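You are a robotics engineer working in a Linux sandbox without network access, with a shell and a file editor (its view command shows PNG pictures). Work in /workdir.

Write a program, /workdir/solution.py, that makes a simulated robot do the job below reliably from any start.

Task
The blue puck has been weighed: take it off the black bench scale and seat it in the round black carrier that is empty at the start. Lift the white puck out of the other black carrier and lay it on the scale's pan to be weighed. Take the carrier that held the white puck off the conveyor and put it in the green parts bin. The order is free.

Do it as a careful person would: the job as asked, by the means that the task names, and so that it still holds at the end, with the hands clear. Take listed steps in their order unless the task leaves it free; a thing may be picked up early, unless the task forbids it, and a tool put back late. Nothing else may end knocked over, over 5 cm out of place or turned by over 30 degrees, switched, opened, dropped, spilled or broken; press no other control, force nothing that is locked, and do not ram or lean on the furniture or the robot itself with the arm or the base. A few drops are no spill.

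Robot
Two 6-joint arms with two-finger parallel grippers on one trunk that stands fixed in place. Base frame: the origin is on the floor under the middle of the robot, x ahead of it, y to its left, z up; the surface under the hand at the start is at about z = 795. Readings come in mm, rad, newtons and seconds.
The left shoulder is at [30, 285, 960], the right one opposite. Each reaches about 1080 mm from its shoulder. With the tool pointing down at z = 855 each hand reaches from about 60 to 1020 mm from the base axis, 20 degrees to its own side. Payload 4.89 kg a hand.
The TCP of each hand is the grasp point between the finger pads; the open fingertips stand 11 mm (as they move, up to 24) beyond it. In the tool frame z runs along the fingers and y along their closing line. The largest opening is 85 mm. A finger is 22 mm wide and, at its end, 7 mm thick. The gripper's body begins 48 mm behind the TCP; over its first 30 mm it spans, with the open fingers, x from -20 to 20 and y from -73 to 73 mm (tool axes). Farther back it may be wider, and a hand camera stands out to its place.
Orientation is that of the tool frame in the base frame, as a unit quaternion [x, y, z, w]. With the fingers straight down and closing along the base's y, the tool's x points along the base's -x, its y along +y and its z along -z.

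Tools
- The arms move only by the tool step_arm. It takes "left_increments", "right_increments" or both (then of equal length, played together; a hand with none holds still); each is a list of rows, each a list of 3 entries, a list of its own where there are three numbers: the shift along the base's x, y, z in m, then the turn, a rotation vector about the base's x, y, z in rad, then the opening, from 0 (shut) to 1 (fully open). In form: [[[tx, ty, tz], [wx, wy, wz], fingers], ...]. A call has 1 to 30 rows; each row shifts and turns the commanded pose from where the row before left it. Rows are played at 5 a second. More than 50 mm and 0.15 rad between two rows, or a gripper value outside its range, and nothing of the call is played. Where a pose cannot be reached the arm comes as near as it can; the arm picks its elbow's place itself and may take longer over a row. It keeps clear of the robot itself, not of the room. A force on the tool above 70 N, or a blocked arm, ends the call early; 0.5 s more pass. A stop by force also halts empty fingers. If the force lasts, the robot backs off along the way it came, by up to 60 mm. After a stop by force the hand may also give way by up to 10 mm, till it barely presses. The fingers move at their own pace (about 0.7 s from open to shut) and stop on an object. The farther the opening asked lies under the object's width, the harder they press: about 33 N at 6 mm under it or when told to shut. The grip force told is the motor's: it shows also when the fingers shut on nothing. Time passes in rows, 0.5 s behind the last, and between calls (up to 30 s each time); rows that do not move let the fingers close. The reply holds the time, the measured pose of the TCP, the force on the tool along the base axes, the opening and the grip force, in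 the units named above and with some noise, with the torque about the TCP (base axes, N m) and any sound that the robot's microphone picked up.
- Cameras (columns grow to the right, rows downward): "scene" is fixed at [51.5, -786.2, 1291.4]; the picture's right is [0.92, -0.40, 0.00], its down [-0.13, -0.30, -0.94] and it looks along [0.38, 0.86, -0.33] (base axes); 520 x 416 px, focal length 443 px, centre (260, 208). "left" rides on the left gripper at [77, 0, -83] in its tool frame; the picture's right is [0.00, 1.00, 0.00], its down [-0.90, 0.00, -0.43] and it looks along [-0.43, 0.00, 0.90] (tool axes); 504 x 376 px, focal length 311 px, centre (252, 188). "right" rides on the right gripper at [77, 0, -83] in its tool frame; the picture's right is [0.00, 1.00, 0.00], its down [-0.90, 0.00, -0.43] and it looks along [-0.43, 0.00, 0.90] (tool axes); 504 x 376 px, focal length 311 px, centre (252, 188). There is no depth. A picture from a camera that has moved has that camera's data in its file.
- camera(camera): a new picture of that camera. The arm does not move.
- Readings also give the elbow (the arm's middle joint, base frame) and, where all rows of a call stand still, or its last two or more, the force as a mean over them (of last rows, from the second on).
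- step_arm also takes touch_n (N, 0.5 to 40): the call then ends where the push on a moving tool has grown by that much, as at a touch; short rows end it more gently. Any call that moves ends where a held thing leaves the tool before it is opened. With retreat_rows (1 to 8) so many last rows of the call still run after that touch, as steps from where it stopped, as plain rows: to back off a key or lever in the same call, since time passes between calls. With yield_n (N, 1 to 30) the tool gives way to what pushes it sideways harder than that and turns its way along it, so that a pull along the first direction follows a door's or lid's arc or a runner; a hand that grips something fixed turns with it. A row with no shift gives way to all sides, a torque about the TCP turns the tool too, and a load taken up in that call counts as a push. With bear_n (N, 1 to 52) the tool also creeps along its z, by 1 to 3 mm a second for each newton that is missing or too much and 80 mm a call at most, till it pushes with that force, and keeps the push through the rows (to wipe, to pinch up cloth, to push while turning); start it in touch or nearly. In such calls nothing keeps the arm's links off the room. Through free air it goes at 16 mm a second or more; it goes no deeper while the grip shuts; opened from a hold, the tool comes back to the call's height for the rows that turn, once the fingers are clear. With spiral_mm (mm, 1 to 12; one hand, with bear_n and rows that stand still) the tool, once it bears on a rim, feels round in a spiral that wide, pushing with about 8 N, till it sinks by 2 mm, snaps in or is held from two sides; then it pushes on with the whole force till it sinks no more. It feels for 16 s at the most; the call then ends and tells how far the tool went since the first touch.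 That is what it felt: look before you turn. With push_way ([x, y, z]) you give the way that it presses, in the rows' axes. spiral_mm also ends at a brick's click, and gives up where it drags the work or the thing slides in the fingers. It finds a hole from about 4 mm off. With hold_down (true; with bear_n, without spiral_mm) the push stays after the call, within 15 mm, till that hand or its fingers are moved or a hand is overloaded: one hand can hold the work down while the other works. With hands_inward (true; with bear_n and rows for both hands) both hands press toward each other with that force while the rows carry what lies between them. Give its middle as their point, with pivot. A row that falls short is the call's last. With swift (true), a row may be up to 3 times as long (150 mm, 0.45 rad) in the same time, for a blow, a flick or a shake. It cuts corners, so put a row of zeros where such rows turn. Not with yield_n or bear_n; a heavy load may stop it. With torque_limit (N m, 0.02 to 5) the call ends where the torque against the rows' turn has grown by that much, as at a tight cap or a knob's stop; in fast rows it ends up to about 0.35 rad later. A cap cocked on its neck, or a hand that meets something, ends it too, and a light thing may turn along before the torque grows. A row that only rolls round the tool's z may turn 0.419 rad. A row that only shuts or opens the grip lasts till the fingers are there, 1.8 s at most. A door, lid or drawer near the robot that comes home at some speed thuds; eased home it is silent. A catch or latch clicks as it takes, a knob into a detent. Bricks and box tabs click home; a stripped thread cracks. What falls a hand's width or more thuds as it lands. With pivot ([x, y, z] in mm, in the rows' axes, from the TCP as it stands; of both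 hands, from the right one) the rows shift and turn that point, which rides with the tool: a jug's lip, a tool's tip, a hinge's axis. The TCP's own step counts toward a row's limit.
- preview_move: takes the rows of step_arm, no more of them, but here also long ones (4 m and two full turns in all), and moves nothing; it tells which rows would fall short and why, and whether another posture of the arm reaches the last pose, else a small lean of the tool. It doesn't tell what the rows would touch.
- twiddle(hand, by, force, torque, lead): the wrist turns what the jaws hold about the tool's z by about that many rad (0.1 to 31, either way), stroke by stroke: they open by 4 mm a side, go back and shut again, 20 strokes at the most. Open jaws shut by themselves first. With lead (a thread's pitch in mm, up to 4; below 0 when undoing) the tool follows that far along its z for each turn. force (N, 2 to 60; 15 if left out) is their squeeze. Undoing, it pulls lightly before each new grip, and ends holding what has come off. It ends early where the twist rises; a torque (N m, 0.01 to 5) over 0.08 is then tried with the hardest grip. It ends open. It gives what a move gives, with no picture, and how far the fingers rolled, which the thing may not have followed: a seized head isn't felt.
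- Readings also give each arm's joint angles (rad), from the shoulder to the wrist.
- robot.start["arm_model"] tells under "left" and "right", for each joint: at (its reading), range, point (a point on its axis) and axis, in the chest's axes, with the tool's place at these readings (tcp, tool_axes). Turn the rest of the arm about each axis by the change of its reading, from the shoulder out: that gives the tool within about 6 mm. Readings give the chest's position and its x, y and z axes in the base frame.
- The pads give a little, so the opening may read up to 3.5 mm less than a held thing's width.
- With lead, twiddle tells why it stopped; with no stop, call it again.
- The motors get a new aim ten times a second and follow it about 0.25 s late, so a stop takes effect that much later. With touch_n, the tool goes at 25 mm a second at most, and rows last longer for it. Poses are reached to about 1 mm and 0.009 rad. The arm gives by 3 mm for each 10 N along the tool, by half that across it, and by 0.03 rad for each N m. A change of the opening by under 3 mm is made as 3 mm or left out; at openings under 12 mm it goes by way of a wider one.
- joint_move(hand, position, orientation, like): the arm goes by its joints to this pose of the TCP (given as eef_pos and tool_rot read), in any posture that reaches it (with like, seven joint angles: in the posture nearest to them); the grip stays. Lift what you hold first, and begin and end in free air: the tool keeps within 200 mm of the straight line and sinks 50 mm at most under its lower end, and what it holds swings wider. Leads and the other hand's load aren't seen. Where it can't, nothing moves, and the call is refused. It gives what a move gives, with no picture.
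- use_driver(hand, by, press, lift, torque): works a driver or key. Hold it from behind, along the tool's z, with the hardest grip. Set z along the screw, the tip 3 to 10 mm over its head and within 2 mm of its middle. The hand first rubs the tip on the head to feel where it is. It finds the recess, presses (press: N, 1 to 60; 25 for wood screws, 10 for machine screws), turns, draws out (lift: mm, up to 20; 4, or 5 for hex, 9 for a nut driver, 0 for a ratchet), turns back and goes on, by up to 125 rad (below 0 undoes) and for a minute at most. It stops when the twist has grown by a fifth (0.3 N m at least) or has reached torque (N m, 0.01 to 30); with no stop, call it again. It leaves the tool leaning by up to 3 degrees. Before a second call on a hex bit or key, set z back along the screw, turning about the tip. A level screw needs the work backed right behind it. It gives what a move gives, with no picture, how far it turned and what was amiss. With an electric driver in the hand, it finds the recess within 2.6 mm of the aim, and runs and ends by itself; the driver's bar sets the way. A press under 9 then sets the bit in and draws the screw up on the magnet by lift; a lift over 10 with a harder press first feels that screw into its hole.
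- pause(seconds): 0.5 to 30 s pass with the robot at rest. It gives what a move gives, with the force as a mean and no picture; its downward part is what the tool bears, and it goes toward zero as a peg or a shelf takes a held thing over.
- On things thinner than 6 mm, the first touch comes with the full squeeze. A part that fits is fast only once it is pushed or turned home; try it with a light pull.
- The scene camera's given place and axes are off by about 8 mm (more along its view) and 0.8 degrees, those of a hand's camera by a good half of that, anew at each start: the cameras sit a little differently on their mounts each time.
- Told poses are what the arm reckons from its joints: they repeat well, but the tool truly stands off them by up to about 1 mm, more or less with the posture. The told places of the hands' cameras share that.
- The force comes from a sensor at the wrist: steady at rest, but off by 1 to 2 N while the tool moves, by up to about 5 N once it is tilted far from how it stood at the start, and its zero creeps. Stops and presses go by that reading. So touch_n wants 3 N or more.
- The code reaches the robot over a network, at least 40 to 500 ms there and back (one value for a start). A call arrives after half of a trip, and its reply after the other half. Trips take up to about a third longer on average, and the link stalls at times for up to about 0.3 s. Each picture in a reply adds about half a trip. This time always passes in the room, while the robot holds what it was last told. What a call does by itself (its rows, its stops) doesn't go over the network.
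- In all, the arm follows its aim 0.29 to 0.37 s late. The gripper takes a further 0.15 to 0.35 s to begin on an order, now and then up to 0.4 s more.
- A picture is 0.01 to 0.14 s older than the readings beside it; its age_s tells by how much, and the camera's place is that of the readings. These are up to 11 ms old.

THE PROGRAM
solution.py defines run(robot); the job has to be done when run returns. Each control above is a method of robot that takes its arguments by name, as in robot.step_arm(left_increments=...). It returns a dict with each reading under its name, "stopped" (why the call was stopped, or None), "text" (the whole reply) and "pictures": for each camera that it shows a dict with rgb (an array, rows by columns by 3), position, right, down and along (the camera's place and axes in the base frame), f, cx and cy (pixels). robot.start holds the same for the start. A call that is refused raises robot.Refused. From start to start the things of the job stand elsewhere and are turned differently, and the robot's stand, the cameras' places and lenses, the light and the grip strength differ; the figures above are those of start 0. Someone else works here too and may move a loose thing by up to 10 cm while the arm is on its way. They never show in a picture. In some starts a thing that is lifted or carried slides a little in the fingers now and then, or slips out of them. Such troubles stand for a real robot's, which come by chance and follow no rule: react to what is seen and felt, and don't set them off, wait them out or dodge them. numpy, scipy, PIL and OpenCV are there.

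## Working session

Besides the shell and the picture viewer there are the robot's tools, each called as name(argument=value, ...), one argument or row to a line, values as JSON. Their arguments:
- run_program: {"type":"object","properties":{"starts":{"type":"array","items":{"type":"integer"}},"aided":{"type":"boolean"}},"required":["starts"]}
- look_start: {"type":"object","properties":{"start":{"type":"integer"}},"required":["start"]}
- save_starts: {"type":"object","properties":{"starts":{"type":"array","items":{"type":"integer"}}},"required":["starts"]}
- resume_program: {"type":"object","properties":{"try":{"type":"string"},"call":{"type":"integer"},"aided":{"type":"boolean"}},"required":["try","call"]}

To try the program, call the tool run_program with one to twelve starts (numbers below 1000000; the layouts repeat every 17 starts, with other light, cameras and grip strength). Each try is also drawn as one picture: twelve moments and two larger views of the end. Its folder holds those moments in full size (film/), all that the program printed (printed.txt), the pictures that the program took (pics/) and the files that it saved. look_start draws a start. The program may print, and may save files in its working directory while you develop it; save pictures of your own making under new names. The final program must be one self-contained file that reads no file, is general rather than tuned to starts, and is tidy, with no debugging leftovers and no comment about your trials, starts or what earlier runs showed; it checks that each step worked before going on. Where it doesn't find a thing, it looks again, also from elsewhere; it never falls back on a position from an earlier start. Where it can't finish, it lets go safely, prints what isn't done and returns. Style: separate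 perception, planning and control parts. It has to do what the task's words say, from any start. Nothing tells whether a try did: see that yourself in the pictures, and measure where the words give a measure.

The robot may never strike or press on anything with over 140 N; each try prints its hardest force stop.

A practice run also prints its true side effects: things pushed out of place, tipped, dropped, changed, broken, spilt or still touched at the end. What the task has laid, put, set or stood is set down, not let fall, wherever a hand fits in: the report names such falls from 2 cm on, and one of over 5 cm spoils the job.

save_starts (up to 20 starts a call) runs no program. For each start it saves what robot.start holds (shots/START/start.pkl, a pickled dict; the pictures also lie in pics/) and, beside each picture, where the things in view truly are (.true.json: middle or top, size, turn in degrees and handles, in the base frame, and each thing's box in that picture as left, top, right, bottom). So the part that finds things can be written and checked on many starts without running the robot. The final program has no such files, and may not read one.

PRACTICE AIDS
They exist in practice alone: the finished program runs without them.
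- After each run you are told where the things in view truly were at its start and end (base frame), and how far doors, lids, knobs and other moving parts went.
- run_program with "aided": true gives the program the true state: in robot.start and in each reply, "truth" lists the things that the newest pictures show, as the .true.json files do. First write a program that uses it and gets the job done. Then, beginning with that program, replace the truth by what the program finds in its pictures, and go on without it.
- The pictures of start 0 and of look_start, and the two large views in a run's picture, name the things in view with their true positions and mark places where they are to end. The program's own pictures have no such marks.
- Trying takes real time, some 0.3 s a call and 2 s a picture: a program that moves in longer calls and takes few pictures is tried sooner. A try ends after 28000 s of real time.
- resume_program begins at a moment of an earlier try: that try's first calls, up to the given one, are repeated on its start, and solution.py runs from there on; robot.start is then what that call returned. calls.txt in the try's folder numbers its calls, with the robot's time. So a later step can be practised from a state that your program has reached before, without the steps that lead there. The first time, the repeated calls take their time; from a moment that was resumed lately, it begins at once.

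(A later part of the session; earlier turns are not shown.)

```bash
cd /workdir; cat src/1_perception.py
```

```text
# ======================================================================================
# Perception
# ======================================================================================

def camera_pose(picture):
    axes = np.column_stack([picture["right"], picture["down"], picture["along"]])
    return Pose(np.array(picture["position"], float), Rotation.from_matrix(axes).as_matrix())


class View:
    """A hand camera's picture, with the pose of the tool and the camera's place on it."""

    def __init__(self, picture, tool, mount, opening):
        self.picture, self.tool, self.opening = picture, tool, opening
        self.camera = tool @ mount
        self.focal = picture["f"]
        self.middle = np.array([picture["cx"], picture["cy"]]) - 0.5
        self.rgb = cv2.GaussianBlur(picture["rgb"].astype(np.float32), (0, 0), 0.7)
        self.hidden = np.zeros(self.rgb.shape[:2], np.uint8)
        tip, half = fingertip_reach(opening), opening / 2
        for side in (-1, 1):
            for xs, ys, zs in (((-12, 12), (half - 1, half + 15), (tip - 39, tip + 1)),
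                               ((-19, 19), (half - 2, half + 42), (tip - 62, tip - 38))):
                self.hide(tool.to_outer(box_corners(xs, side * np.array(ys), zs)))

    @cached_property
    def brightness(self):
        return self.rgb.mean(axis=2)

    @cached_property
    def darkness(self):
        return -self.rgb[..., 1]

    @cached_property
    def balanced(self):
        """The colours with the camera's cast taken out, as judged from pale, greyish areas."""
        pixels = self.rgb[::4, ::4].reshape(-1, 3)
        low, high = pixels.min(axis=1), pixels.max(axis=1)
        grey = pixels[(low > 60) & (high < 250) & (high - low < 0.2 * high)]
        if len(grey) < 200:
            return self.rgb
        return self.rgb / np.median(grey / grey.mean(axis=1, keepdims=True), axis=0)

    @cached_property
    def blueness(self):
        return self.balanced[..., 2] - self.balanced[..., 0]

    @cached_property
    def greenness(self):
        red, green, blue = np.moveaxis(self.balanced, 2, 0)
        return (green - np.maximum(red, blue)) / (green + 15)

    def project(self, points, camera=None):
        seen = (camera or self.camera).to_inner(points)
        return self.middle + self.focal * seen[..., :2] / np.maximum(seen[..., 2:], 5.0)

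    def pixels_per_mm(self, point):
        return self.focal / np.linalg.norm(point - self.camera.origin)

    def onto_level(self, pixels, z):
        """Where the rays of these pixels meet the level plane at z."""
        slopes = (np.asarray(pixels, float) - self.middle) / self.focal
        rays = np.concatenate([slopes, np.ones_like(slopes[..., :1])], -1) @ self.camera.axes.T
        depth = (self.camera.origin[2] - z) / np.maximum(-rays[..., 2:], 0.5)
        return self.camera.origin + rays * depth

    def hide(self, points):
        """Mark what lies behind the convex body with these corners as not seen."""
        cv2.fillConvexPoly(self.hidden, cv2.convexHull(self.project(points).round().astype(np.int32)), 1)

    def hide_disc(self, disc, margin=1.5):
        radius, half = disc.kind.radius + margin, disc.kind.height / 2
        self.hide(np.vstack([disc.circle(radius, half), disc.circle(radius, -half)]))

    def frames(self, pixels):
        rows, columns = self.hidden.shape
        return np.all((pixels >= 2) & (pixels <= [columns - 3, rows - 3]), axis=-1)

    def shows(self, pixels):
        return self.frames(pixels) & (sample(self.hidden, pixels) == 0)

    def level_at(self, channel, points):
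        """The median of a channel over those of the points that are in view, or NaN."""
        pixels = self.project(points)
        values = sample(getattr(self, channel), pixels)[self.shows(pixels)]
        return float(np.median(values)) if len(values) else np.nan

    def from_above(self, channel, z, cell):
        """The channel's slopes redrawn on the level plane at z, and each cell's place."""
        rows, columns = self.hidden.shape
        corners = self.onto_level([[0, 0], [columns, 0], [0, rows], [columns, rows]], z)
        low, high = corners.min(axis=0), corners.max(axis=0)
        xs, ys = np.meshgrid(np.arange(low[0], high[0], cell), np.arange(low[1], high[1], cell))
        places = np.stack([xs, ys, np.full_like(xs, z)], axis=-1)
        pixels = self.project(places)
        blur = 0.4 * cell * self.focal / (self.camera.origin[2] - z)
        image = sample(cv2.GaussianBlur(getattr(self, channel), (0, 0), blur), pixels)
        shown = cv2.erode(self.shows(pixels).astype(np.uint8), np.ones((3, 3), np.uint8))
        return soft_slopes(image, blur=0.8) * shown[..., None], places


def sample(image, pixels):
    grid = np.asarray(pixels, np.float32).reshape(len(pixels), -1, 2)
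    values = cv2.remap(image, grid, None, cv2.INTER_LINEAR, borderMode=cv2.BORDER_REPLICATE)
    return values.reshape(np.shape(pixels)[:-1])


def soft_slopes(image, blur):
    """The image's gradient, with all clear edges brought to about the same strength."""
    image = cv2.GaussianBlur(image, (0, 0), blur)
    slopes = np.stack([cv2.Sobel(image, -1, 1, 0), cv2.Sobel(image, -1, 0, 1)], axis=-1) / 8
    return slopes / (np.linalg.norm(slopes, axis=-1, keepdims=True) + 2.0)


def edge_slopes(image, pixels, normals, reach):
    """How steeply the image falls along each normal, at half-pixel offsets within reach."""
    offsets = np.arange(-reach - 1, reach + 1.01, 0.5)
    lines = pixels[:, None] + offsets[:, None] * normals[:, None]
    sideways = normals[:, None, ::-1] * [1.5, -1.5]
    profile = sum(sample(image, lines + k * sideways) for k in (-1, 0, 1)) / 3
    return offsets[1:-1], profile[:, :-2] - profile[:, 2:]


def steepest(offsets, slopes):
    """The offset and steepness of each line's best edge; nearer edges are preferred."""
    nearness = 1 - 0.4 * (offsets / offsets[-1]) ** 2
    peaks = (slopes[:, 1:-1] >= slopes[:, :-2]) & (slopes[:, 1:-1] >= slopes[:, 2:])
    best = np.argmax(np.where(peaks, (slopes * nearness)[:, 1:-1], 0), axis=1) + 1
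    rows = np.arange(len(slopes))
    before, top, after = (slopes[rows, best + k] for k in (-1, 0, 1))
    nudge = np.clip(0.5 * (before - after) / np.minimum(before - 2 * top + after, -1e-6), -0.5, 0.5)
    return offsets[best] + 0.5 * nudge, top * peaks[rows, best - 1]


def fit_edges(image, outline, start, spread, reach):
    """Move a model's outline, by up to about reach pixels, onto the edges in an image.

    outline(values) gives the model's pixels, their outward normals and which of them are in
    view; spread says how far each value may be expected to lie from its start.
    Returns the values and the share of the outline in view that lies on an edge.
    """
    start, spread = np.asarray(start, float), np.asarray(spread, float)
    values, first = start.copy(), max(4.0, round(reach))
    for reach in (first, first, max(3.0, first // 2), 3.0, 2.0, 2.0):
        pixels, normals, shown = outline(values)
        if shown.sum() < 16:
            return values, 0.0
        moved = [outline(values + step)[0] - pixels for step in np.diag(spread * 1e-3)]
        jacobian = np.column_stack([np.sum(m * normals, axis=1)[shown] * 1e3 for m in moved])
        offsets, steepness = steepest(*edge_slopes(image, pixels[shown], normals[shown], reach))
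        clear = np.clip(steepness / max(0.5 * np.median(steepness), 2.0), 0, 1) ** 2
        step = np.zeros(len(values))
        for width in (reach, reach / 2, reach / 4, reach / 4):
            weights = clear / (1 + ((offsets - jacobian @ step) / width) ** 2) ** 2
            step = np.linalg.solve(jacobian.T * weights @ jacobian + np.eye(len(values)),
                                   jacobian.T * weights @ offsets - (values - start) / spread)
        values = values + step * spread
    pixels, normals = pixels[shown], normals[shown]
    along = edge_slopes(image, pixels, normals[:, ::-1] * [1, -1], 0.0)[1][:, 1]
    on_edge = np.abs(offsets - jacobian @ step) < 1.0
    return values, float(np.mean(on_edge & (steepness > 1.5) & (np.abs(along) < 0.3 * steepness)))


def prism_outline(view, top, bottom):
    """Both face loops of a flat body in the picture; shown are the points that bound it."""
    loops = [view.project(top), view.project(bottom)]
    normals = []
    for loop in loops:
        across = unit(np.roll(loop, -1, axis=0) - np.roll(loop, 1, axis=0))[:, ::-1] * [1, -1]
        normals.append(across * np.sign(np.sum(across * (loop - loop.mean(axis=0)))))
    top_bounds = np.sum((loops[0] - loops[1]) * normals[0], axis=1) >= 0
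    pixels = np.vstack(loops)
    return pixels, np.vstack(normals), np.concatenate([top_bounds, ~top_bounds]) & view.shows(pixels)


def match_outline(slopes, points, normals):
    """For each cell, how well the slopes around it fall outward across this outline."""
    size = int(np.abs(points).max()) + 2
    kernel = np.zeros((2 * size + 1, 2 * size + 1, 2), np.float32)
    cells = np.round(points).astype(int) + size
    np.add.at(kernel, (cells[:, 1], cells[:, 0]), -normals / len(points))
    return sum(cv2.filter2D(slopes[..., k], -1, kernel[..., k], borderType=cv2.BORDER_CONSTANT)
               for k in (0, 1))


# ---- The camera's true place on the hand ----------------------------------------------

# Edges of an open finger pad, from the middle of its inner tip edge (tool axes, y outward):
# one end, the other end, and the way in which the picture gets darker.
PAD_EDGES = np.array([
    [(-10.9, 0, -33), (-10.9, 0, -6), (1, 0, 0)],
    [(-6, 0, -0.3), (6, 0, -0.3), (0, 0, -1)],
    [(11, 1.45, -35), (11, 1.45, -6), (0, -1, 0)],
    [(11, 6.6, -35), (11, 6.6, -18), (0, 1, 0)],
    [(11, 2.5, -37.8), (11, 6, -37.8), (0, 0, -1)],
    [(11, 0.5, -3.7), (11, 5, -3.7), (0, 0, -1)],
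    [(8, 0, -37.7), (-8, 0, -37.7), (0, 0, -1)],
    [(7, 2.5, -37.8), (7, 6, -37.8), (-1, 0, 0)]])


def calibrate_mount(view, brightness):
    """The camera's place on the tool at which the open finger pads match their picture."""
    told = view.tool.inverse() @ view.camera
    points = np.linspace(PAD_EDGES[:, 0], PAD_EDGES[:, 1], 10, axis=1)
    points = points + [0, view.opening / 2, fingertip_reach(view.opening)]
    points, darker = (np.concatenate([part, part * [1, -1, 1]]) for part in (points, PAD_EDGES[:, 2:]))

    def mount_at(values):
        return Pose(told.origin + values[:3], turn(values[3:]) @ told.axes)

    def outline(values):
        pixels, beside = (view.project(part, mount_at(values)) for part in (points, points + darker))
        across = unit(pixels[:, -1:] - pixels[:, :1])[..., ::-1] * [1, -1]
        normals = across * np.sign(np.sum(across * (beside - pixels), axis=-1, keepdims=True))
        return pixels.reshape(-1, 2), normals.reshape(-1, 2), view.frames(pixels).ravel()

    slopes = soft_slopes(brightness, blur=2.0)
    shifts = box_corners(*[np.arange(-18, 18.1, 1.5)] * 3)
    pixels = view.project(points.reshape(-1, 3)[::2] - shifts[:, None], told)
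    normals = outline(np.zeros(6))[1][::2]
    scores = -sum(sample(slopes[..., k], pixels) * view.frames(pixels) @ normals[:, k] for k in (0, 1))
    values, _ = fit_edges(brightness, outline, [*shifts[np.argmax(scores)], 0, 0, 0],
                          [5, 5, 5, 0.002, 0.002, 0.002], reach=5)
    return mount_at(values)


# ---- Pucks and carriers ---------------------------------------------------------------

def disc_outline(view, disc):
    radius, half = disc.kind.radius - 0.2, disc.kind.height / 2 - 0.5
    return prism_outline(view, disc.circle(radius, half), disc.circle(radius, disc.sunk - half))


def fit_disc(view, guess, slack, tilt_slack=0.003, height_slack=15.0):
    """Fit a disc that lies within about slack of the guess to its outline in the picture."""
    def disc_at(values):
        return replace(guess, centre=values[:3], normal=turn([*values[3:], 0]) @ guess.normal)

    values, support = fit_edges(getattr(view, guess.kind.channel),
                                lambda values: disc_outline(view, disc_at(values)),
                                [*guess.centre, 0, 0], [15, 15, height_slack, tilt_slack, tilt_slack],
                                slack * view.pixels_per_mm(guess.centre))
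    return replace(disc_at(values), support=support)


def fit_lying(view, guess, slack):
    """Fit a disc as lying level, unless it fits clearly better leaning."""
    level = fit_disc(view, replace(guess, normal=UP), slack)
    if level.support > 0.9 and guess.tilt < 0.02:
        return level
    leaning = fit_disc(view, guess if guess.tilt > 0.02 else level, slack, tilt_slack=0.3)
    return leaning if leaning.support > level.support + 0.12 else level


def fit_held(view, expected):
    """The disc between the fingers, which may have slid from where it is expected; or None."""
    best = fit_disc(view, expected, slack=4)
    for sink, sideways in product((5, 10, 0, 15), (0, -6, 6)):
        if best.support > 0.8:
            break
        guess = replace(expected, centre=expected.centre - sink * UP + sideways * view.tool.axes[:, 0])
        best = max(best, fit_disc(view, guess, slack=5, tilt_slack=0.15), key=lambda disc: disc.support)
    return best if best.support > 0.6 else None


def circle_guesses(view, kind, lowest, highest):
    """Places between two heights where a level circle of the kind's size shows, best first."""
    normals = np.array([heading(a)[:2] for a in np.linspace(0, 2 * np.pi, 200, endpoint=False)])
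    cell, found = kind.radius / 12, []
    camera_z = view.camera.origin[2]
    z = lowest + kind.height / 2
    while z < min(highest + kind.height, camera_z - 70):
        slopes, places = view.from_above(kind.channel, z, cell)
        score = match_outline(slopes, normals * kind.radius / cell, normals)
        peaks = (score >= cv2.dilate(score, np.ones((9, 9), np.uint8))) & (score > 0.27)
        found += zip(score[peaks], places[peaks])
        z += 0.05 * (camera_z - z)
    guesses = []
    for _, place in sorted(found, key=lambda item: -item[0]):
        ray = unit(place - view.camera.origin)
        if all(np.linalg.norm(np.cross(other - view.camera.origin, ray)) > 12 for other in guesses):
            guesses.append(place)
    return guesses[:8]


def looks_like(view, disc):
    """Whether the disc's top has the colour of its kind."""
    radius, half = disc.kind.radius, disc.kind.height / 2
    if disc.kind is CARRIER:
        rim = disc.circle(radius - 4, half)
        around = view.level_at("darkness", disc.circle(radius + 12, -half))
        return view.level_at("darkness", rim) > 0.8 * around and view.level_at("greenness", rim) < 0.15
    face = np.vstack([disc.circle(radius * share, half) for share in (0.2, 0.5, 0.8)])
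    brightness = view.level_at("brightness", face)
    blue = view.level_at("blueness", face) / (brightness + 10)
    if disc.kind is BLUE_PUCK:
        return blue > 0.4
    patchy = any(view.level_at("brightness", part) < 0.6 * brightness for part in np.split(face, 36))
    return abs(blue) < 0.15 and brightness > np.median(view.brightness) and not patchy


def is_convincing(view, disc, least_shown):
    share_shown = disc_outline(view, disc)[2].sum() / 72
    return disc.support > 0.72 and disc.support * share_shown > least_shown and looks_like(view, disc)


def find_discs(view, kind, lowest, highest):
    """All discs of a kind that lie between two heights in the picture, the surest first."""
    discs = []
    for place in circle_guesses(view, kind, lowest, highest):
        disc = fit_lying(view, Disc(kind, place, UP), slack=7)
        margin = 6 + 0.04 * (view.camera.origin[2] - disc.centre[2])
        if is_convincing(view, disc, least_shown=0.45) and lowest - margin < disc.lowest < highest + margin:
            discs.append(disc)
    discs.sort(key=lambda disc: -disc.support)
    return [disc for i, disc in enumerate(discs)
            if all(flat_distance(disc.centre, other.centre) > kind.radius for other in discs[:i])]


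# ---- The scale ------------------------------------------------------------------------

def rectangle(length, width, count):
    """Points along a rectangle's sides, short of its corners, and their outward normals."""
    outward = np.repeat([heading(side * np.pi / 2) for side in range(4)], count, axis=0)
    along = np.cross(UP, outward) * np.tile(np.linspace(-0.8, 0.8, count), 4)[:, None]
    return (outward + along) * [length / 2, width / 2, 0], outward


def find_scale(view):
    """The frame of a dark slab with a pale display near its -x end, or None."""
    rim, rim_normals = rectangle(SCALE_LENGTH - 1.5, SCALE_WIDTH - 1, 24)
    display, display_normals = rectangle(*DISPLAY_SIZE, 12)
    display = display - [DISPLAY_OFFSET, 0, 0]
    cell, matches = 5.0, []
    slopes, places = view.from_above("darkness", TABLE_Z + SCALE_HEIGHT, cell)
    for yaw in np.radians(np.arange(0, 360, 4)):
        axes = turn(UP * yaw)[:2]
        score = match_outline(slopes, np.vstack([rim, display]) @ axes.T / cell,
                              np.vstack([rim_normals, -display_normals]) @ axes.T)
        matches.append((score.max(), *places.reshape(-1, 3)[np.argmax(score)][:2], yaw))

    def outline(values):
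        top = on_table(*values).shifted(UP * SCALE_HEIGHT)
        body = prism_outline(view, top.to_outer(rim - UP), top.to_outer(rim - 11 * UP))
        pixels, normals, shown = prism_outline(view, *[top.to_outer(display)] * 2)
        return [np.concatenate(pair) for pair in zip(body, (pixels, -normals, shown))]

    score, *start = max(matches)
    values, support = fit_edges(view.darkness, outline, start, [8, 8, 0.05],
                                8 * view.pixels_per_mm(on_table(*start).origin))
    top = on_table(*values).shifted(UP * SCALE_HEIGHT)
    pale = view.level_at("brightness", top.to_outer(0.8 * display - [0.2 * DISPLAY_OFFSET, 0, 0]))
    dark = view.level_at("brightness", top.to_outer(0.8 * rim))
    return on_table(*values) if score > 0.5 and support > 0.5 and pale > 1.6 * dark else None


# ---- The bin --------------------------------------------------------------------------

def bin_slabs():
    """The bin's floor and walls as x, y and z ranges in its own frame; x points to the low wall."""
    x, y, top = BIN_LENGTH / 2, BIN_WIDTH / 2, BIN_HEIGHT
    return [((-x, x), (-y, y), (0, BIN_FLOOR)),
            ((-x, x), (-y, BIN_WALL - y), (0, top)), ((-x, x), (y - BIN_WALL, y), (0, top)),
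            ((-x, BIN_WALL - x), (-y, y), (0, top)), ((x - BIN_WALL, x), (-y, y), (0, BIN_FRONT_HEIGHT))]


def find_bin(view, expected=None):
    """The frame in which the bin best covers the picture's large green patch, or None."""
    contours = cv2.findContours((view.greenness > 0.14).astype(np.uint8), cv2.RETR_EXTERNAL,
                                cv2.CHAIN_APPROX_NONE)[0]
    patch = max(contours, key=cv2.contourArea, default=None)
    if patch is None or cv2.contourArea(patch) < 4000:
        return None
    seen = view.hidden == 0
    green = cv2.drawContours(np.zeros_like(view.hidden), [patch], -1, 1, -1).astype(bool) & seen
    corners = np.array([box_corners(*slab) for slab in bin_slabs()])

    def mismatch(values):
        drawn = np.zeros_like(view.hidden)
        for slab in view.project(on_table(*values).to_outer(corners)):
            cv2.fillConvexPoly(drawn, cv2.convexHull((slab * 8).astype(np.int32)), 1, shift=3)
        return np.count_nonzero((drawn.view(bool) & seen) ^ green) / green.sum()

    def settle(start, rounds):
        simplex = np.vstack([start, start + np.diag([15, 15, 0.12])])
        return minimize(mismatch, start, method="Nelder-Mead",
                        options={"initial_simplex": simplex, "maxfev": rounds})

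    if expected is not None and mismatch([*expected.origin[:2], expected.yaw]) < 0.03:
        return expected
    x, y, _ = view.onto_level(patch[:, 0], TABLE_Z + 0.8 * BIN_HEIGHT).mean(axis=0)
    rough = sorted((settle(np.array([x, y, yaw]), 40) for yaw in np.arange(12) * np.pi / 6),
                   key=lambda fit: fit.fun)
    best = min((settle(fit.x, 100) for fit in rough[:3]), key=lambda fit: fit.fun)
    return on_table(*best.x) if best.fun < 0.2 else None
```

```bash
cd /workdir; cat src/2_room.py src/3_planning.py
```

```text
# ---- What is known of the room --------------------------------------------------------

BLUE, WHITE, SEAT, SPARE = "blue puck", "white puck", "carrier on the table", "conveyor's carrier"
SCALE, BIN = "scale", "bin"
KINDS = {BLUE: BLUE_PUCK, WHITE: WHITE_PUCK, SEAT: CARRIER, SPARE: CARRIER}


class Room:
    """Where each thing was last seen: a Disc for pucks and carriers, a frame for scale and bin."""

    def __init__(self):
        self.things = {}
        self.conveyor = None

    def place_of(self, name):
        thing = self.things[name]
        return thing.top if name in KINDS else thing.origin + UP * (60 if name == BIN else SCALE_HEIGHT)

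    def spot(self, view, name):
        """Look for a thing in a picture and note it; returns whether it was found."""
        if name == SCALE:
            found = find_scale(view)
        elif name == BIN:
            found = find_bin(view, self.things.get(BIN))
        else:
            found = self.spot_disc(view, name)
        if found is not None:
            self.things[name] = found
        return found is not None

    def spot_disc(self, view, name):
        if name in self.things:
            disc = self.things[name]
            if name == SEAT:
                level = replace(disc, centre=np.array([*disc.centre[:2], TABLE_Z + CARRIER.height / 2]), normal=UP)
                disc = fit_disc(view, level, slack=9, height_slack=0.1)
            else:
                disc = fit_lying(view, disc, slack=9)
            if is_convincing(view, disc, least_shown=0.3) and self.may_be(name, disc):
                return disc
        on_bench, on_belt = (TABLE_Z, TABLE_Z + 25), (BELT_Z, BELT_Z + 12)
        levels = [on_bench, on_belt] if name in (WHITE, SPARE) else [on_bench]
        discs = [disc for level in levels for disc in find_discs(view, KINDS[name], *level)
                 if self.may_be(name, disc)]
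        return max(discs, key=lambda disc: disc.support, default=None)

    def may_be(self, name, disc):
        if name == SPARE and SEAT in self.things:
            if flat_distance(disc.centre, self.things[SEAT].centre) < CARRIER.radius:
                return False
        if self.conveyor is None:
            return name != WHITE or disc.lowest > BELT_Z - 30
        depth = self.conveyor.to_inner(disc.centre)[0]
        return depth < -40 if disc.lowest < BELT_Z - 60 else depth > -140

    def note_conveyor(self):
        """The white puck starts at the conveyor's stopping place, in its carrier."""
        x, y, _ = self.things[WHITE].centre
        self.conveyor = on_table(x, y, 0.0)
        self.things[SPARE] = Disc(CARRIER, np.array([x, y, BELT_Z + CARRIER.height / 2]), UP)

    def note_fall(self, name, disc):
        """Expect a disc that was dropped to lie on what was under it."""
        over_belt = self.conveyor is not None and self.conveyor.to_inner(disc.centre)[0] > -110
        z = (BELT_Z if over_belt else TABLE_Z) + disc.kind.height / 2
        self.things[name] = Disc(disc.kind, np.array([*disc.centre[:2], z]), UP)

    def obstacles(self, without=()):
        blocks = [Block(on_table(0, 0, 0), ((-2000, 2000), (-2000, 2000), (-100, 0)))]
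        if self.conveyor is not None:
            blocks += [Block(self.conveyor, (xs, ys, (0, top - TABLE_Z))) for xs, ys, top in CONVEYOR_PARTS]
        if SCALE in self.things:
            x, y = SCALE_LENGTH / 2, SCALE_WIDTH / 2
            blocks.append(Block(self.things[SCALE], ((-x, x), (-y, y), (0, SCALE_HEIGHT))))
        if BIN in self.things:
            blocks += [Block(self.things[BIN], slab) for slab in bin_slabs()]
        return blocks + [self.things[name] for name in KINDS if name in self.things and name not in without]

    def pan_middle(self):
        return self.things[SCALE].to_outer([PAN_OFFSET, 0, SCALE_HEIGHT])

    def lies_on_pan(self, puck):
        offset = (puck.centre - self.pan_middle()) @ self.things[SCALE].axes
        return (abs(offset[:2]).max() < PAN_HALF_WIDTH - puck.kind.radius - 8 and puck.tilt < 0.08
                and abs(offset[2] - puck.kind.height / 2) < 6)

    def lies_in_bin(self, disc):
        inner = self.things[BIN].to_inner(disc.centre)
        return bool(np.all(abs(inner[:2]) < [BIN_LENGTH / 2, BIN_WIDTH / 2]) and inner[2] < BIN_FRONT_HEIGHT)


def is_seated(view, puck, carrier):
    """Whether the puck lies level on the floor of the carrier's recess."""
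    puck = fit_disc(view, replace(puck, sunk=RECESS_DEPTH), slack=3, tilt_slack=0.05)
    view.hide_disc(puck)
    carrier = fit_disc(view, carrier, slack=4, height_slack=0.1)
    rise = puck.top[2] - puck.kind.height - (carrier.top[2] - RECESS_DEPTH)
    return carrier.support > 0.6 and flat_distance(puck.centre, carrier.centre) < 2.5 and rise < 2.0


# ======================================================================================
# Planning
# ======================================================================================

HOVER = 36.0             # height over a grasp or a setting place from which the last look is taken
ROUTE_CLEARANCE = 22.0
FINGERTIP_RISE = 6.5     # fingertips end this far above a puck's foot, clear of a carrier's rim
PINCH_OPENING, PINCH_RADIUS, RIM_WIDTH = 25.0, 44.0, 12.0
YAWS = np.radians(np.arange(-135, 136, 15))
LEANS = np.radians([0, 12, 20, 30, -15, -30])


def tool_axes(yaw, lean=0.0):
    """Fingers down and closing level; they lean toward the heading yaw, the camera is behind."""
    return turn(UP * yaw) @ turn([0, -lean, 0]) @ np.diag([-1.0, 1.0, -1.0])


def tool_yaw(pose):
    return float(np.arctan2(-pose.axes[0, 1], pose.axes[1, 1]))


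def sweep(start, goal, step, turn_step):
    """Poses along the straight way to the goal; the wrist does not turn through its far side."""
    yaws = tool_yaw(start), tool_yaw(goal)
    first, last = (turn(-UP * yaw) @ pose.axes for yaw, pose in zip(yaws, (start, goal)))
    tipping, shift = turn_vector(last @ first.T), goal.origin - start.origin
    angle = np.hypot(yaws[1] - yaws[0], np.linalg.norm(tipping))
    count = int(np.ceil(max(np.linalg.norm(shift) / step, angle / turn_step, 1e-3)))
    return [Pose(start.origin + share * shift,
                 turn(UP * np.interp(share, (0, 1), yaws)) @ turn(share * tipping) @ first)
            for share in np.arange(1, count + 1) / count]


@lru_cache(maxsize=None)
def hand_points(opening):
    """Points that fill the hand, in the tool frame; all but the pads are made a little larger."""
    half, tip = opening / 2, fingertip_reach(opening)
    knuckle = max(66, half + 35)
    boxes = [((-22, 22), (-knuckle, knuckle), (-85, -45)),       # knuckles
             ((-40, 40), (-40, 40), (-142, -78)),                # body
             ((-50, 50), (-50, 50), (-200, -138)),               # wrist
             ((40, 97), (-17, 17), (-116, -78)),                 # camera
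             ((-59, -35), (-24, 24), (-122, -79))]               # connector
    for side in (-1, 1):
        boxes += [((-PAD_HALF_WIDTH, PAD_HALF_WIDTH), side * np.array([half, half + PAD_THICKNESS]), (tip - 15, tip)),
                  ((-12, 12), side * np.array([half, half + 15]), (tip - 35, tip - 13)),
                  ((-18, 18), side * np.array([half, half + 32]), (-45, tip - 37))]
    return np.vstack([box_corners(*(np.linspace(a, b, int(abs(b - a) // 18) + 2) for a, b in box))
                      for box in boxes])


def body_points(opening, load=None):
    """The hand's points together with those of the disc that it holds."""
    points = [hand_points(round(opening))]
    if load is not None:
        points += [load.circle(load.kind.radius * share, side * load.kind.height / 2, 24)
                   for share in (1, 0.5) for side in (-1, 1)]
    return np.vstack(points)


def clearances(poses, body, obstacles):
    """For each pose and obstacle, the least distance between the body and the obstacle."""
    points = np.array([pose.to_outer(body) for pose in poses])
    return np.column_stack([obstacle.distance(points).min(axis=1) for obstacle in obstacles])


def rank_poses(options, body, obstacles):
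    """Of (pose, cost) options, the poses that touch nothing; cheap and roomy ones first."""
    poses, costs = zip(*options)
    gaps = clearances(poses, body, obstacles)
    costs = np.array(costs) + np.sum(np.clip(1 - gaps / 12, 0, None) ** 2, axis=1) * 4
    return [poses[i] for i in np.argsort(costs, kind="stable") if gaps[i].min() > -1.0]


def plan_route(start, goal, body, obstacles):
    """Waypoints to the goal that rise no higher than the obstacles on the way demand."""
    for z in np.arange(min(start.origin[2], goal.origin[2]), BELT_Z + 400, 12):
        across = start.at_height(z), goal.at_height(z)
        if clearances([across[0], *sweep(*across, 20, 0.15)], body, obstacles).min() > ROUTE_CLEARANCE:
            break
    return [pose.at_height(z) for pose in (start, goal) if pose.origin[2] < z] + [goal]


def look_pose(target, distance, mount, axes, slope=-0.19):
    """The tool pose that shows the target in the upper part of the picture, clear of the fingers."""
    return Pose(target - axes @ mount.to_outer(distance * unit(np.array([0, slope, 1]))), axes)


def look_poses(target, distance, mount, slope):
    turns = product(np.radians([0, 45, -45, 90, -90]), np.radians([0, 12, 25, -15]))
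    return [look_pose(target, distance, mount, tool_axes(yaw, lean), slope) for yaw, lean in turns]


def puck_grasps(puck):
    """(pose, cost) options for taking a puck across its diameter."""
    frame = Pose(puck.top - puck.normal * puck.kind.height, turn_between(UP, puck.normal))
    options = []
    for yaw, lean in product(YAWS, LEANS):
        axes = tool_axes(yaw, lean)
        tip = heading(yaw) * 5 * np.tan(lean) + UP * (FINGERTIP_RISE + 10 * abs(np.sin(lean)))
        tcp = tip - axes[:, 2] * fingertip_reach(2 * puck.kind.radius)
        options.append((frame @ Pose(tcp, axes), abs(yaw) + 0.8 * abs(lean)))
    return options


def rim_pinches(carrier):
    """(pose, cost) options for taking a carrier by its rim, one fingertip on the recess floor."""
    frame = Pose(carrier.top - carrier.normal * RECESS_DEPTH, turn_between(UP, carrier.normal))
    options = []
    for yaw, lean, side in product(YAWS, LEANS, (1, -1)):
        axes = tool_axes(yaw, lean)
        tip = side * PINCH_RADIUS * axes[:, 1] + (UP * 9 - heading(yaw) * 9 * np.sign(lean)) * abs(np.sin(lean))
        tcp = tip - axes[:, 2] * fingertip_reach(PINCH_OPENING)
        options.append((frame @ Pose(tcp, axes), 0.2 * abs(yaw) + 0.5 * side * axes[0, 1] + 5 * abs(lean)))
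    return options


def setting_pose(load, foot, yaw, tipping=(0.0, 0.0)):
    """The tool pose at which the held disc rests over foot, level but for the tipping."""
    axes = turn(UP * yaw) @ turn([*tipping, 0]) @ turn_between(tool_axes(0) @ load.normal, UP) @ tool_axes(0)
    held = load.carried_by(Pose(np.zeros(3), axes))
    return Pose(foot - [held.centre[0], held.centre[1], held.lowest], axes)


def level_settings(load, foot, present_yaw):
    """(pose, cost) options for setting the held disc down level."""
    return [(setting_pose(load, foot, yaw), abs(yaw - present_yaw) + 0.5 * abs(yaw))
            for yaw in (present_yaw, *YAWS)]


def bin_settings(load, bin_frame, present_yaw):
    """(pose, cost) options in the bin; tipping the carrier lifts the camera over the wall."""
    yaws = (bin_frame.yaw + np.arange(4) * np.pi / 2 + np.pi) % (2 * np.pi) - np.pi
    far_edge_down = -np.sign(load.centre[1])
    options = []
    for yaw, along, pitch, roll in product(yaws[abs(yaws) < YAWS[-1] + 0.1], (-30, -15, 0, 15, 30),
                                           np.radians([0, 5, 9, 13]), np.radians([0, 4, 8])):
        pose = setting_pose(load, bin_frame.to_outer([along, 0, BIN_FLOOR]), yaw, (far_edge_down * pitch, roll))
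        options.append((pose, 0.1 * abs(yaw - present_yaw) + 0.1 * abs(yaw) + 3 * pitch + 4 * roll))
    return options


def table_settings(load, present, obstacles):
    """(pose, cost) options for putting the held disc aside on the table, between known things."""
    feet = box_corners(np.arange(340, 640, 40), np.arange(-360, 360, 40), [TABLE_Z])
    room = np.min([obstacle.distance(feet + UP * 10) for obstacle in obstacles[1:]], axis=0)
    return [(setting_pose(load, foot, 0.0), flat_distance(foot, present.origin) / 100)
            for foot in feet[room > min(load.kind.radius + 25, room.max() - 1)]]
```

```bash
cd /workdir; cat src/4_control.py; cat dev/wrap.py
```

```text
# ======================================================================================
# Control
# ======================================================================================

FREE_STEP, CARRY_STEP, FEEL_STEP = 45.0, 25.0, 3.0      # mm a row
TOUCH_FORCE = 4.0


class Setback(Exception):
    """Something did not go as planned; the step may be tried again."""


class Slipped(Setback):
    """The held thing has left the fingers."""


class Arm:
    """One arm, with its gripper and camera. load is the held disc, in the tool frame."""

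    def __init__(self, robot, name):
        self.robot, self.name = robot, name
        self.side = 1 if name == "left" else -1
        self.load, self.load_name, self.load_width = None, None, 0.0
        self.opening_asked = FULL_OPENING
        self.take_readings(robot.start)
        picture = robot.start["pictures"][name]
        self.mount = self.told_mount = self.pose.inverse() @ camera_pose(picture)
        self.calibration_views = [View(picture, self.pose, self.told_mount, self.opening)]

    def take_readings(self, reply):
        self.pose = Pose(np.array(reply[f"{self.name}_eef_pos"], float),
                         Rotation.from_quat(reply[f"{self.name}_tool_rot"]).as_matrix())
        self.opening = float(reply[f"{self.name}_opening"])

    def body(self):
        return body_points(self.opening, self.load)

    def rows(self, waypoints, step, turn_step):
        poses = [self.pose]
        for waypoint in waypoints:
            poses += sweep(poses[-1], waypoint, step, turn_step)
        return [[((b.origin - a.origin) / 1000).tolist(), turn_vector(b.axes @ a.axes.T).tolist(),
                 self.opening_asked / FULL_OPENING] for a, b in zip(poses, poses[1:])]

    def reaches(self, waypoints):
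        try:
            reply = self.robot.preview_move(**{f"{self.name}_increments": self.rows(waypoints, 150, 0.6)})
        except self.robot.Refused:
            return False
        return "every row is in reach" in reply["text"]

    def play(self, rows, **options):
        """Play rows and return why they were stopped, if they were."""
        for first in range(0, len(rows), 30):
            reply = self.robot.step_arm(**{f"{self.name}_increments": rows[first:first + 30]}, **options)
            self.take_readings(reply)
            stopped = reply["stopped"] or ""
            if self.load is not None and ("left the tool" in stopped or self.opening < self.load_width - 5):
                raise Slipped(f"the {self.load_name} slipped out of the fingers")
            if stopped:
                break
        return stopped

    def move(self, *waypoints, step=None):
        step = step or (FREE_STEP if self.load is None else CARRY_STEP)
        stopped = self.play(self.rows(waypoints, step, 0.12))
        if stopped or np.linalg.norm(self.pose.origin - waypoints[-1].origin) > 15:
            raise Setback(f"the {self.name} hand did not arrive: {stopped or 'out of reach'}")

    def feel(self, goal, step=FEEL_STEP):
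        """Move slowly toward the goal until something is touched; returns whether it was."""
        return bool(self.play(self.rows([goal], step, 0.05), touch_n=TOUCH_FORCE))

    def set_opening(self, opening):
        self.opening_asked = min(opening, FULL_OPENING)
        self.play(self.rows([self.pose], FREE_STEP, 0.12))

    def grip(self, name, disc, width):
        """Shut the fingers on a disc and check that they hold something of its width."""
        self.set_opening(0.0)
        if abs(self.opening - width) > 4.5:
            raise Setback(f"the fingers missed the {name}")
        self.load, self.load_name, self.load_width = disc.carried_by(self.pose.inverse()), name, self.opening

    def let_go(self, opening):
        """Open the fingers; returns the disc that they held, in the base frame."""
        disc, self.load = self.load.carried_by(self.pose), None
        self.set_opening(opening)
        return disc

    def look(self):
        """A new view. The first ones also calibrate the camera; a held disc is measured anew."""
        picture = self.robot.camera(camera=self.name)["pictures"][self.name]
        self.pose = camera_pose(picture) @ self.told_mount.inverse()
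        if len(self.calibration_views) < 3 and self.opening > FULL_OPENING - 1:
            views = self.calibration_views
            views.append(View(picture, self.pose, self.told_mount, self.opening))
            self.mount = calibrate_mount(views[-1], np.mean([view.brightness for view in views], axis=0))
        view = View(picture, self.pose, self.mount, self.opening)
        if self.load is not None:
            held = fit_held(view, self.load.carried_by(self.pose))
            if held is not None:
                self.load = held.carried_by(self.pose.inverse())
            view.hide_disc(self.load.carried_by(self.pose))
        return view



# ---- development wrapper ----
import pickle as _pk, time as _tm, traceback as _tb, sys as _sys
_log = open('log.txt', 'w')
def _L(*a): _log.write(' '.join(str(x) for x in a) + '\n'); _log.flush()
_print = print
def print(*a): _print(*a); _L('PRINT', *a)
def _r(x, n=0): return np.round(x, n).tolist() if n else np.round(x).astype(int).tolist()
def _d(t):
    if t is None: return None
    if isinstance(t, Disc): return f'{_r(t.centre,1)} tilt {np.degrees(t.tilt):.0f} sup {t.support:.2f}'
    return f'{_r(t.origin,1)} yaw {np.degrees(t.yaw):.1f}'
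class _Proxy:
    def __init__(s, r): s._r = r; s.start = r.start; s.Refused = r.Refused; s.n = 0; s.calls = 0; s.truth = []; s.t = 0
    def __getattr__(s, name):
        f = getattr(s._r, name)
        def g(**k):
            s.calls += 1
            try: rep = f(**k)
            except Exception as e: _L(s.calls, name, 'EXC', e); raise
            s.t = rep.get('time', s.t)
            h = 'left' if 'left_increments' in k else 'right'
            if name == 'camera':
                s.truth = rep.get('truth', [])
            elif name == 'preview_move':
                if 'every row is in reach' not in rep['text']: _L(s.calls, 'preview', h, rep['text'][:150].replace('\n', ' '))
            elif name == 'step_arm':
                for h in ('left', 'right'):
                    if h + '_increments' not in k: continue
                    R = Rotation.from_quat(rep[h + '_tool_rot']).as_matrix()
                    _L(s.calls, f't{s.t}', h, len(k[h + '_increments']), {a: b for a, b in k.items() if 'incr' not in a} or '', rep[h + '_eef_pos'], 'yaw', _r(np.degrees(tool_yaw(Pose(0, R)))), 'tip', _r(np.degrees(np.arccos(-R[2, 2]))), 'F', rep[h + '_wrist_force'], 'o', rep[h + '_opening'], (rep['stopped'] or '')[:80])
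            else: _L(s.calls, name, k, (rep.get('stopped') or '')[:80])
            return rep
        return g
_look = Arm.look
def _look2(s):
    v = _look(s); P = s.robot
    _pk.dump(dict(picture=v.picture, tool=(v.tool.origin, v.tool.axes), mount=(s.mount.origin, s.mount.axes), opening=v.opening, truth=P.truth, hand=s.name, hidden=np.packbits(v.hidden)), open(f'v{P.n:03d}.pkl', 'wb'))
    _L(P.calls, 'PIC', P.n, s.name, _r(s.pose.origin, 1), ('held ' + _d(s.load)) if s.load is not None else '', '|', ' '.join(f"{t['name'].replace('puck carrier','K').replace('parts bin','bin').replace('bench scale','S')}{_r(t.get('centre', t.get('top')))}{t.get('tilt') or ''}" for t in P.truth if t['name'] in ('puck', 'puck carrier', 'carrier', 'parts bin', 'bench scale')))
    P.n += 1
    return v
Arm.look = _look2
_spot = Room.spot
def _spot2(s, v, name):
    t = _tm.process_time(); ok = _spot(s, v, name); _L('   spot', name, _d(s.things[name]) if ok else None, f'{_tm.process_time()-t:.1f}s'); return ok
Room.spot = _spot2
_run = run
def run(robot):
    try: _run(_Proxy(robot))
    except Exception: print(_tb.format_exc()[-900:])
```

```bash
cd /workdir; cat src/5_job.py
```

```text
# ======================================================================================
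# The job
# ======================================================================================

ROUNDS, ATTEMPTS, APPROACHES = 3, 6, 5
FAR_LOOK = 480.0
CLOSE_LOOK = {BLUE: 250.0, WHITE: 290.0, SEAT: 250.0, SPARE: 290.0, SCALE: 380.0, BIN: 430.0}
BENCH_PLACES = [np.array([x, y, TABLE_Z]) for x, y in
                [(480, -220), (430, 270), (620, 50), (300, -350), (620, -400), (620, 400), (280, 50),
                 (300, 480), (450, -620)]]
BELT_PLACES = [np.array([x, y, BELT_Z]) for x, y in [(830, 160), (830, -120), (830, 420)]]


class Missing(Setback):
    """A thing was not found anywhere."""


class Job:
    def __init__(self, robot):
        self.robot = robot
        self.left, self.right = Arm(robot, "left"), Arm(robot, "right")
        self.room = Room()
        self.parked = set()
        self.fallen = set()
        self.picks = 0

    # ---- Getting about ----------------------------------------------------------------

    def other(self, arm):
        return self.right if arm is self.left else self.left

    def arms_for(self, place, boundary=-20.0):
        return (self.left, self.right) if place[1] > boundary else (self.right, self.left)

    def travel(self, arm, poses, hover=np.zeros(3)):
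        """Go to hover off the first pose that is in reach; returns that pose, or None."""
        obstacles = self.room.obstacles(without=[arm.load_name] if arm.load else [])
        for pose in islice(poses, 16):
            route = plan_route(arm.pose, pose.shifted(hover), arm.body(), obstacles)
            if arm.reaches(route + [pose]):
                self.parked.discard(arm)
                arm.move(*route)
                return pose
        return None

    def use(self, arm):
        self.park(self.other(arm))
        return arm

    def park(self, arm):
        """Take the arm to its own side, with its camera on the scale."""
        if arm not in self.parked and SCALE in self.room.things:
            poses = [look_pose(self.room.place_of(SCALE), distance, arm.mount, tool_axes(-arm.side * yaw, lean))
                     for distance, yaw, lean in product((600, 520), (1.57, 1.1), (0.5, 0.35))]
            if self.travel(arm, poses) is not None:
                self.parked.add(arm)

    # ---- Looking ----------------------------------------------------------------------

    def look_at(self, target, distance, arm=None):
        """A view of the target, by the given arm or else by the one that suits; or None."""
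        for arm in [arm] if arm else self.arms_for(target):
            poses = look_poses(target, distance, arm.mount, slope=-0.19 if arm.load is None else -0.36)
            options = [(pose, order) for order, pose in enumerate(poses)]
            body, obstacles = body_points(FULL_OPENING, arm.load), self.room.obstacles()
            if self.travel(self.use(arm), rank_poses(options, body, obstacles)) is not None:
                if arm.load is None and arm.opening_asked < FULL_OPENING:
                    arm.set_opening(FULL_OPENING)
                return arm.look()
        return None

    def locate(self, name, arm=None):
        """Find a thing, first where it is expected; returns a close view of it."""
        room, close = self.room, CLOSE_LOOK[name]
        places = BENCH_PLACES + (BELT_PLACES if name in (WHITE, SPARE) else [])
        looks = []
        if name in room.things:
            expected = room.place_of(name)
            places = sorted(places, key=lambda place: np.linalg.norm(place - expected))
            looks = [(expected, close), (expected, FAR_LOOK)]
        elif name == WHITE:
            places = BELT_PLACES
        for target, distance in looks + [(place, FAR_LOOK if place[2] < BELT_Z else 380) for place in places]:
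            for _ in range(3):
                view = self.look_at(target, distance, arm)
                if view is None or not room.spot(view, name):
                    break
                if distance == close and flat_distance(room.place_of(name), target) < 45:
                    return view
                target, distance = room.place_of(name), close
        raise Missing(f"the {name} is nowhere to be seen")

    def survey(self):
        for place, names in zip(BENCH_PLACES, [(SCALE, BLUE, SEAT), (BIN,)]):
            view = self.look_at(place, FAR_LOOK)
            for name in names if view else ():
                self.room.spot(view, name)
        for name in (SCALE, BIN, WHITE, SEAT):
            if name in (BIN, WHITE) or name not in self.room.things:
                self.locate(name)
            if name == WHITE:
                self.room.note_conveyor()

    # ---- Picking up and setting down --------------------------------------------------

    def hover_to_pick(self, name):
        """Bring a hand over the disc; returns the arm and its grasp."""
        disc = self.room.things[name]
        options, opening = (rim_pinches(disc), PINCH_OPENING) if name == SPARE else (puck_grasps(disc), FULL_OPENING)
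        grasps = rank_poses(options, body_points(opening), self.room.obstacles(without=[name]))
        for arm in self.arms_for(disc.centre, boundary=150 if name == BLUE else -230):
            if arm.opening_asked != opening:
                arm.set_opening(opening)
            grasp = self.travel(self.use(arm), grasps, HOVER * disc.normal)
            if grasp is not None:
                return arm, grasp
        raise Setback(f"no hand can get at the {name}")

    def pick(self, name):
        """Take a disc up; returns the arm that holds it."""
        for _ in range(APPROACHES):
            expected = self.room.things[name]
            arm, grasp = self.hover_to_pick(name)
            if not self.room.spot(arm.look(), name):
                self.locate(name)
                continue
            disc = self.room.things[name]
            shift = disc.centre - expected.centre
            if np.linalg.norm(shift) < 8 and np.linalg.norm(disc.normal - expected.normal) < 0.1:
                break
        else:
            raise Setback(f"the {name} does not stay where it was seen")
        self.picks += 1
        grasp = grasp.shifted(shift)
        arm.move(grasp.shifted(HOVER * disc.normal))
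        arm.feel(grasp.shifted(-4 * disc.normal) if name == SPARE else grasp)
        if (arm.pose.origin - grasp.origin) @ disc.normal > 2.5:
            raise Setback(f"the fingers met something on their way down to the {name}")
        if name == SPARE:
            arm.move(arm.pose.shifted(0.5 * UP))
        arm.grip(name, disc, RIM_WIDTH if name == SPARE else 2 * disc.kind.radius)
        arm.move(arm.pose.shifted(HOVER * UP), step=12)
        return arm

    def hover_to_set(self, arm, options, height=HOVER):
        """Bring the held disc over the best of these setting poses; returns that pose."""
        obstacles = self.room.obstacles(without=[arm.load_name] + [SEAT] * (arm.load_name == BLUE))
        opening = FULL_OPENING if arm.load.kind is not CARRIER else PINCH_OPENING
        body = np.vstack([arm.body(), body_points(opening)])
        ranked = rank_poses([(pose.shifted(2 * UP), cost) for pose, cost in options], body, obstacles)
        pose = self.travel(arm, [pose.shifted(-2 * UP) for pose in ranked], height * UP)
        if pose is None:
            raise Setback(f"there is no room to set the {arm.load_name} down")
        return pose

    def set_down(self, arm, pose):
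        """Lower the held disc until it rests at about this pose, and let go."""
        touched = arm.feel(pose.shifted(-12 * UP), step=5)
        if not touched or arm.pose.origin[2] > pose.origin[2] + 15:
            raise Setback(f"the {arm.load_name} did not come to rest where it should")
        self.release(arm)

    def release(self, arm):
        name = arm.load_name
        self.room.things[name] = arm.let_go(PINCH_OPENING if name == SPARE else FULL_OPENING)
        self.fallen.discard(name)
        arm.move(arm.pose.shifted(HOVER * UP), step=15)

    def recover(self, setback):
        """After a setback, leave both hands empty and off the things."""
        print(f"Setback: {setback}.")
        for arm in (self.left, self.right):
            try:
                if arm.load is not None and not isinstance(setback, Slipped):
                    self.put_aside(arm)
                elif arm.load is not None:
                    self.fallen.add(arm.load_name)
                    self.room.note_fall(arm.load_name, arm.let_go(arm.load_width + 9))
                    self.robot.pause(seconds=1.0)
                elif arm.opening_asked == 0:
                    arm.set_opening(arm.opening + 14)
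            except Slipped as slip:
                self.recover(slip)
            except Setback as trouble:
                print(f"Setback: {trouble}.")

    def put_aside(self, arm):
        obstacles = self.room.obstacles(without=[arm.load_name])
        self.set_down(arm, self.hover_to_set(arm, table_settings(arm.load, arm.pose, obstacles)))

    # ---- The three steps, each with its check -----------------------------------------

    def blue_is_seated(self):
        view = self.locate(BLUE)
        puck, seat = self.room.things[BLUE], self.room.things[SEAT]
        return (flat_distance(puck.centre, seat.centre) < 20 and is_seated(view, puck, seat)
                and BLUE not in self.fallen)

    def seat_blue(self):
        room = self.room
        arm = self.pick(BLUE)
        for _ in range(APPROACHES):
            expected = room.things[SEAT].top
            self.hover_to_set(arm, level_settings(arm.load, expected - RECESS_DEPTH * UP, tool_yaw(arm.pose)))
            if not room.spot(arm.look(), SEAT):
                self.locate(SEAT, arm)
            elif flat_distance(room.things[SEAT].top, expected) < 8 and self.lower_into_seat(arm):
                return self.release(arm)
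        raise Setback("the blue puck does not go into the carrier")

    def lower_into_seat(self, arm):
        floor = np.array([*self.room.things[SEAT].centre[:2], TABLE_Z + CARRIER.height - RECESS_DEPTH])
        seated = setting_pose(arm.load, floor, tool_yaw(arm.pose))
        over_rim = seated.shifted((RECESS_DEPTH + 4) * UP)
        if not arm.feel(over_rim, step=5) and flat_distance(arm.pose.origin, over_rim.origin) > 0.3:
            arm.move(over_rim)
        return arm.feel(seated.shifted(-5 * UP)) and arm.pose.origin[2] < seated.origin[2] + 2.2

    def white_is_on_pan(self):
        self.locate(WHITE)
        if self.room.things[SCALE].to_inner(self.room.things[WHITE].centre)[2] > 100:
            return False
        self.locate(SCALE)
        return self.room.lies_on_pan(self.room.things[WHITE]) and WHITE not in self.fallen

    def lay_white(self):
        room = self.room
        if BLUE in room.things and flat_distance(room.things[BLUE].centre, room.pan_middle()) < 100:
            raise Missing("the pan is not free")
        arm = self.pick(WHITE)
        for _ in range(APPROACHES):
            expected = room.pan_middle()
            pose = self.hover_to_set(arm, level_settings(arm.load, expected, tool_yaw(arm.pose)))
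            if not room.spot(self.other(arm).look(), SCALE):
                self.locate(SCALE, arm)
            elif flat_distance(room.pan_middle(), expected) < 14:
                arm.look()
                return self.set_down(arm, setting_pose(arm.load, expected, tool_yaw(pose)))
        raise Setback("the scale does not stay where it was seen")

    def spare_is_in_bin(self):
        self.locate(SPARE)
        if self.room.things[SPARE].lowest > BELT_Z - 30:
            return False
        self.locate(BIN)
        return self.room.lies_in_bin(self.room.things[SPARE])

    def bin_spare(self):
        room = self.room
        arm = self.pick(SPARE)
        for _ in range(APPROACHES):
            expected = room.things[BIN]
            pose = self.hover_to_set(arm, bin_settings(arm.load, expected, tool_yaw(arm.pose)), BIN_HEIGHT + 30)
            if not room.spot(arm.look(), BIN):
                self.locate(BIN, arm)
            elif np.abs(expected.inverse().to_outer(room.things[BIN].to_outer([[100, 0, 0], [-100, 0, 0]]))
                        - [[100, 0, 0], [-100, 0, 0]]).max() < 6:
                return self.set_down(arm, pose)
        raise Setback("the bin does not stay where it was seen")

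    # ---- The whole --------------------------------------------------------------------

    def see_through(self, check, act):
        """Act until the check holds; returns whether it does."""
        for attempt in range(ATTEMPTS + 1):
            try:
                if check():
                    return True
                if attempt < ATTEMPTS:
                    act()
            except Setback as setback:
                self.recover(setback)
                if isinstance(setback, Missing):
                    break
        return False

    def work(self):
        """Do the steps, then go over them again until a round needs no work. Returns what is undone."""
        steps = {"seating the blue puck in the carrier": (self.blue_is_seated, self.seat_blue),
                 "laying the white puck on the scale's pan": (self.white_is_on_pan, self.lay_white),
                 "putting the conveyor's carrier in the bin": (self.spare_is_in_bin, self.bin_spare)}
        undone = list(steps)
        try:
            self.survey()
            for _ in range(ROUNDS):
                picks = self.picks
                undone = [title for title, step in steps.items() if not self.see_through(*step)]
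                if self.picks == picks:
                    break
            for arm in (self.left, self.right):
                self.park(arm)
        except Setback as setback:
            self.recover(setback)
        return undone


def run(robot):
    undone = Job(robot).work()
    print("Not done: " + "; ".join(undone) + "." if undone else "All three steps are done.")
```

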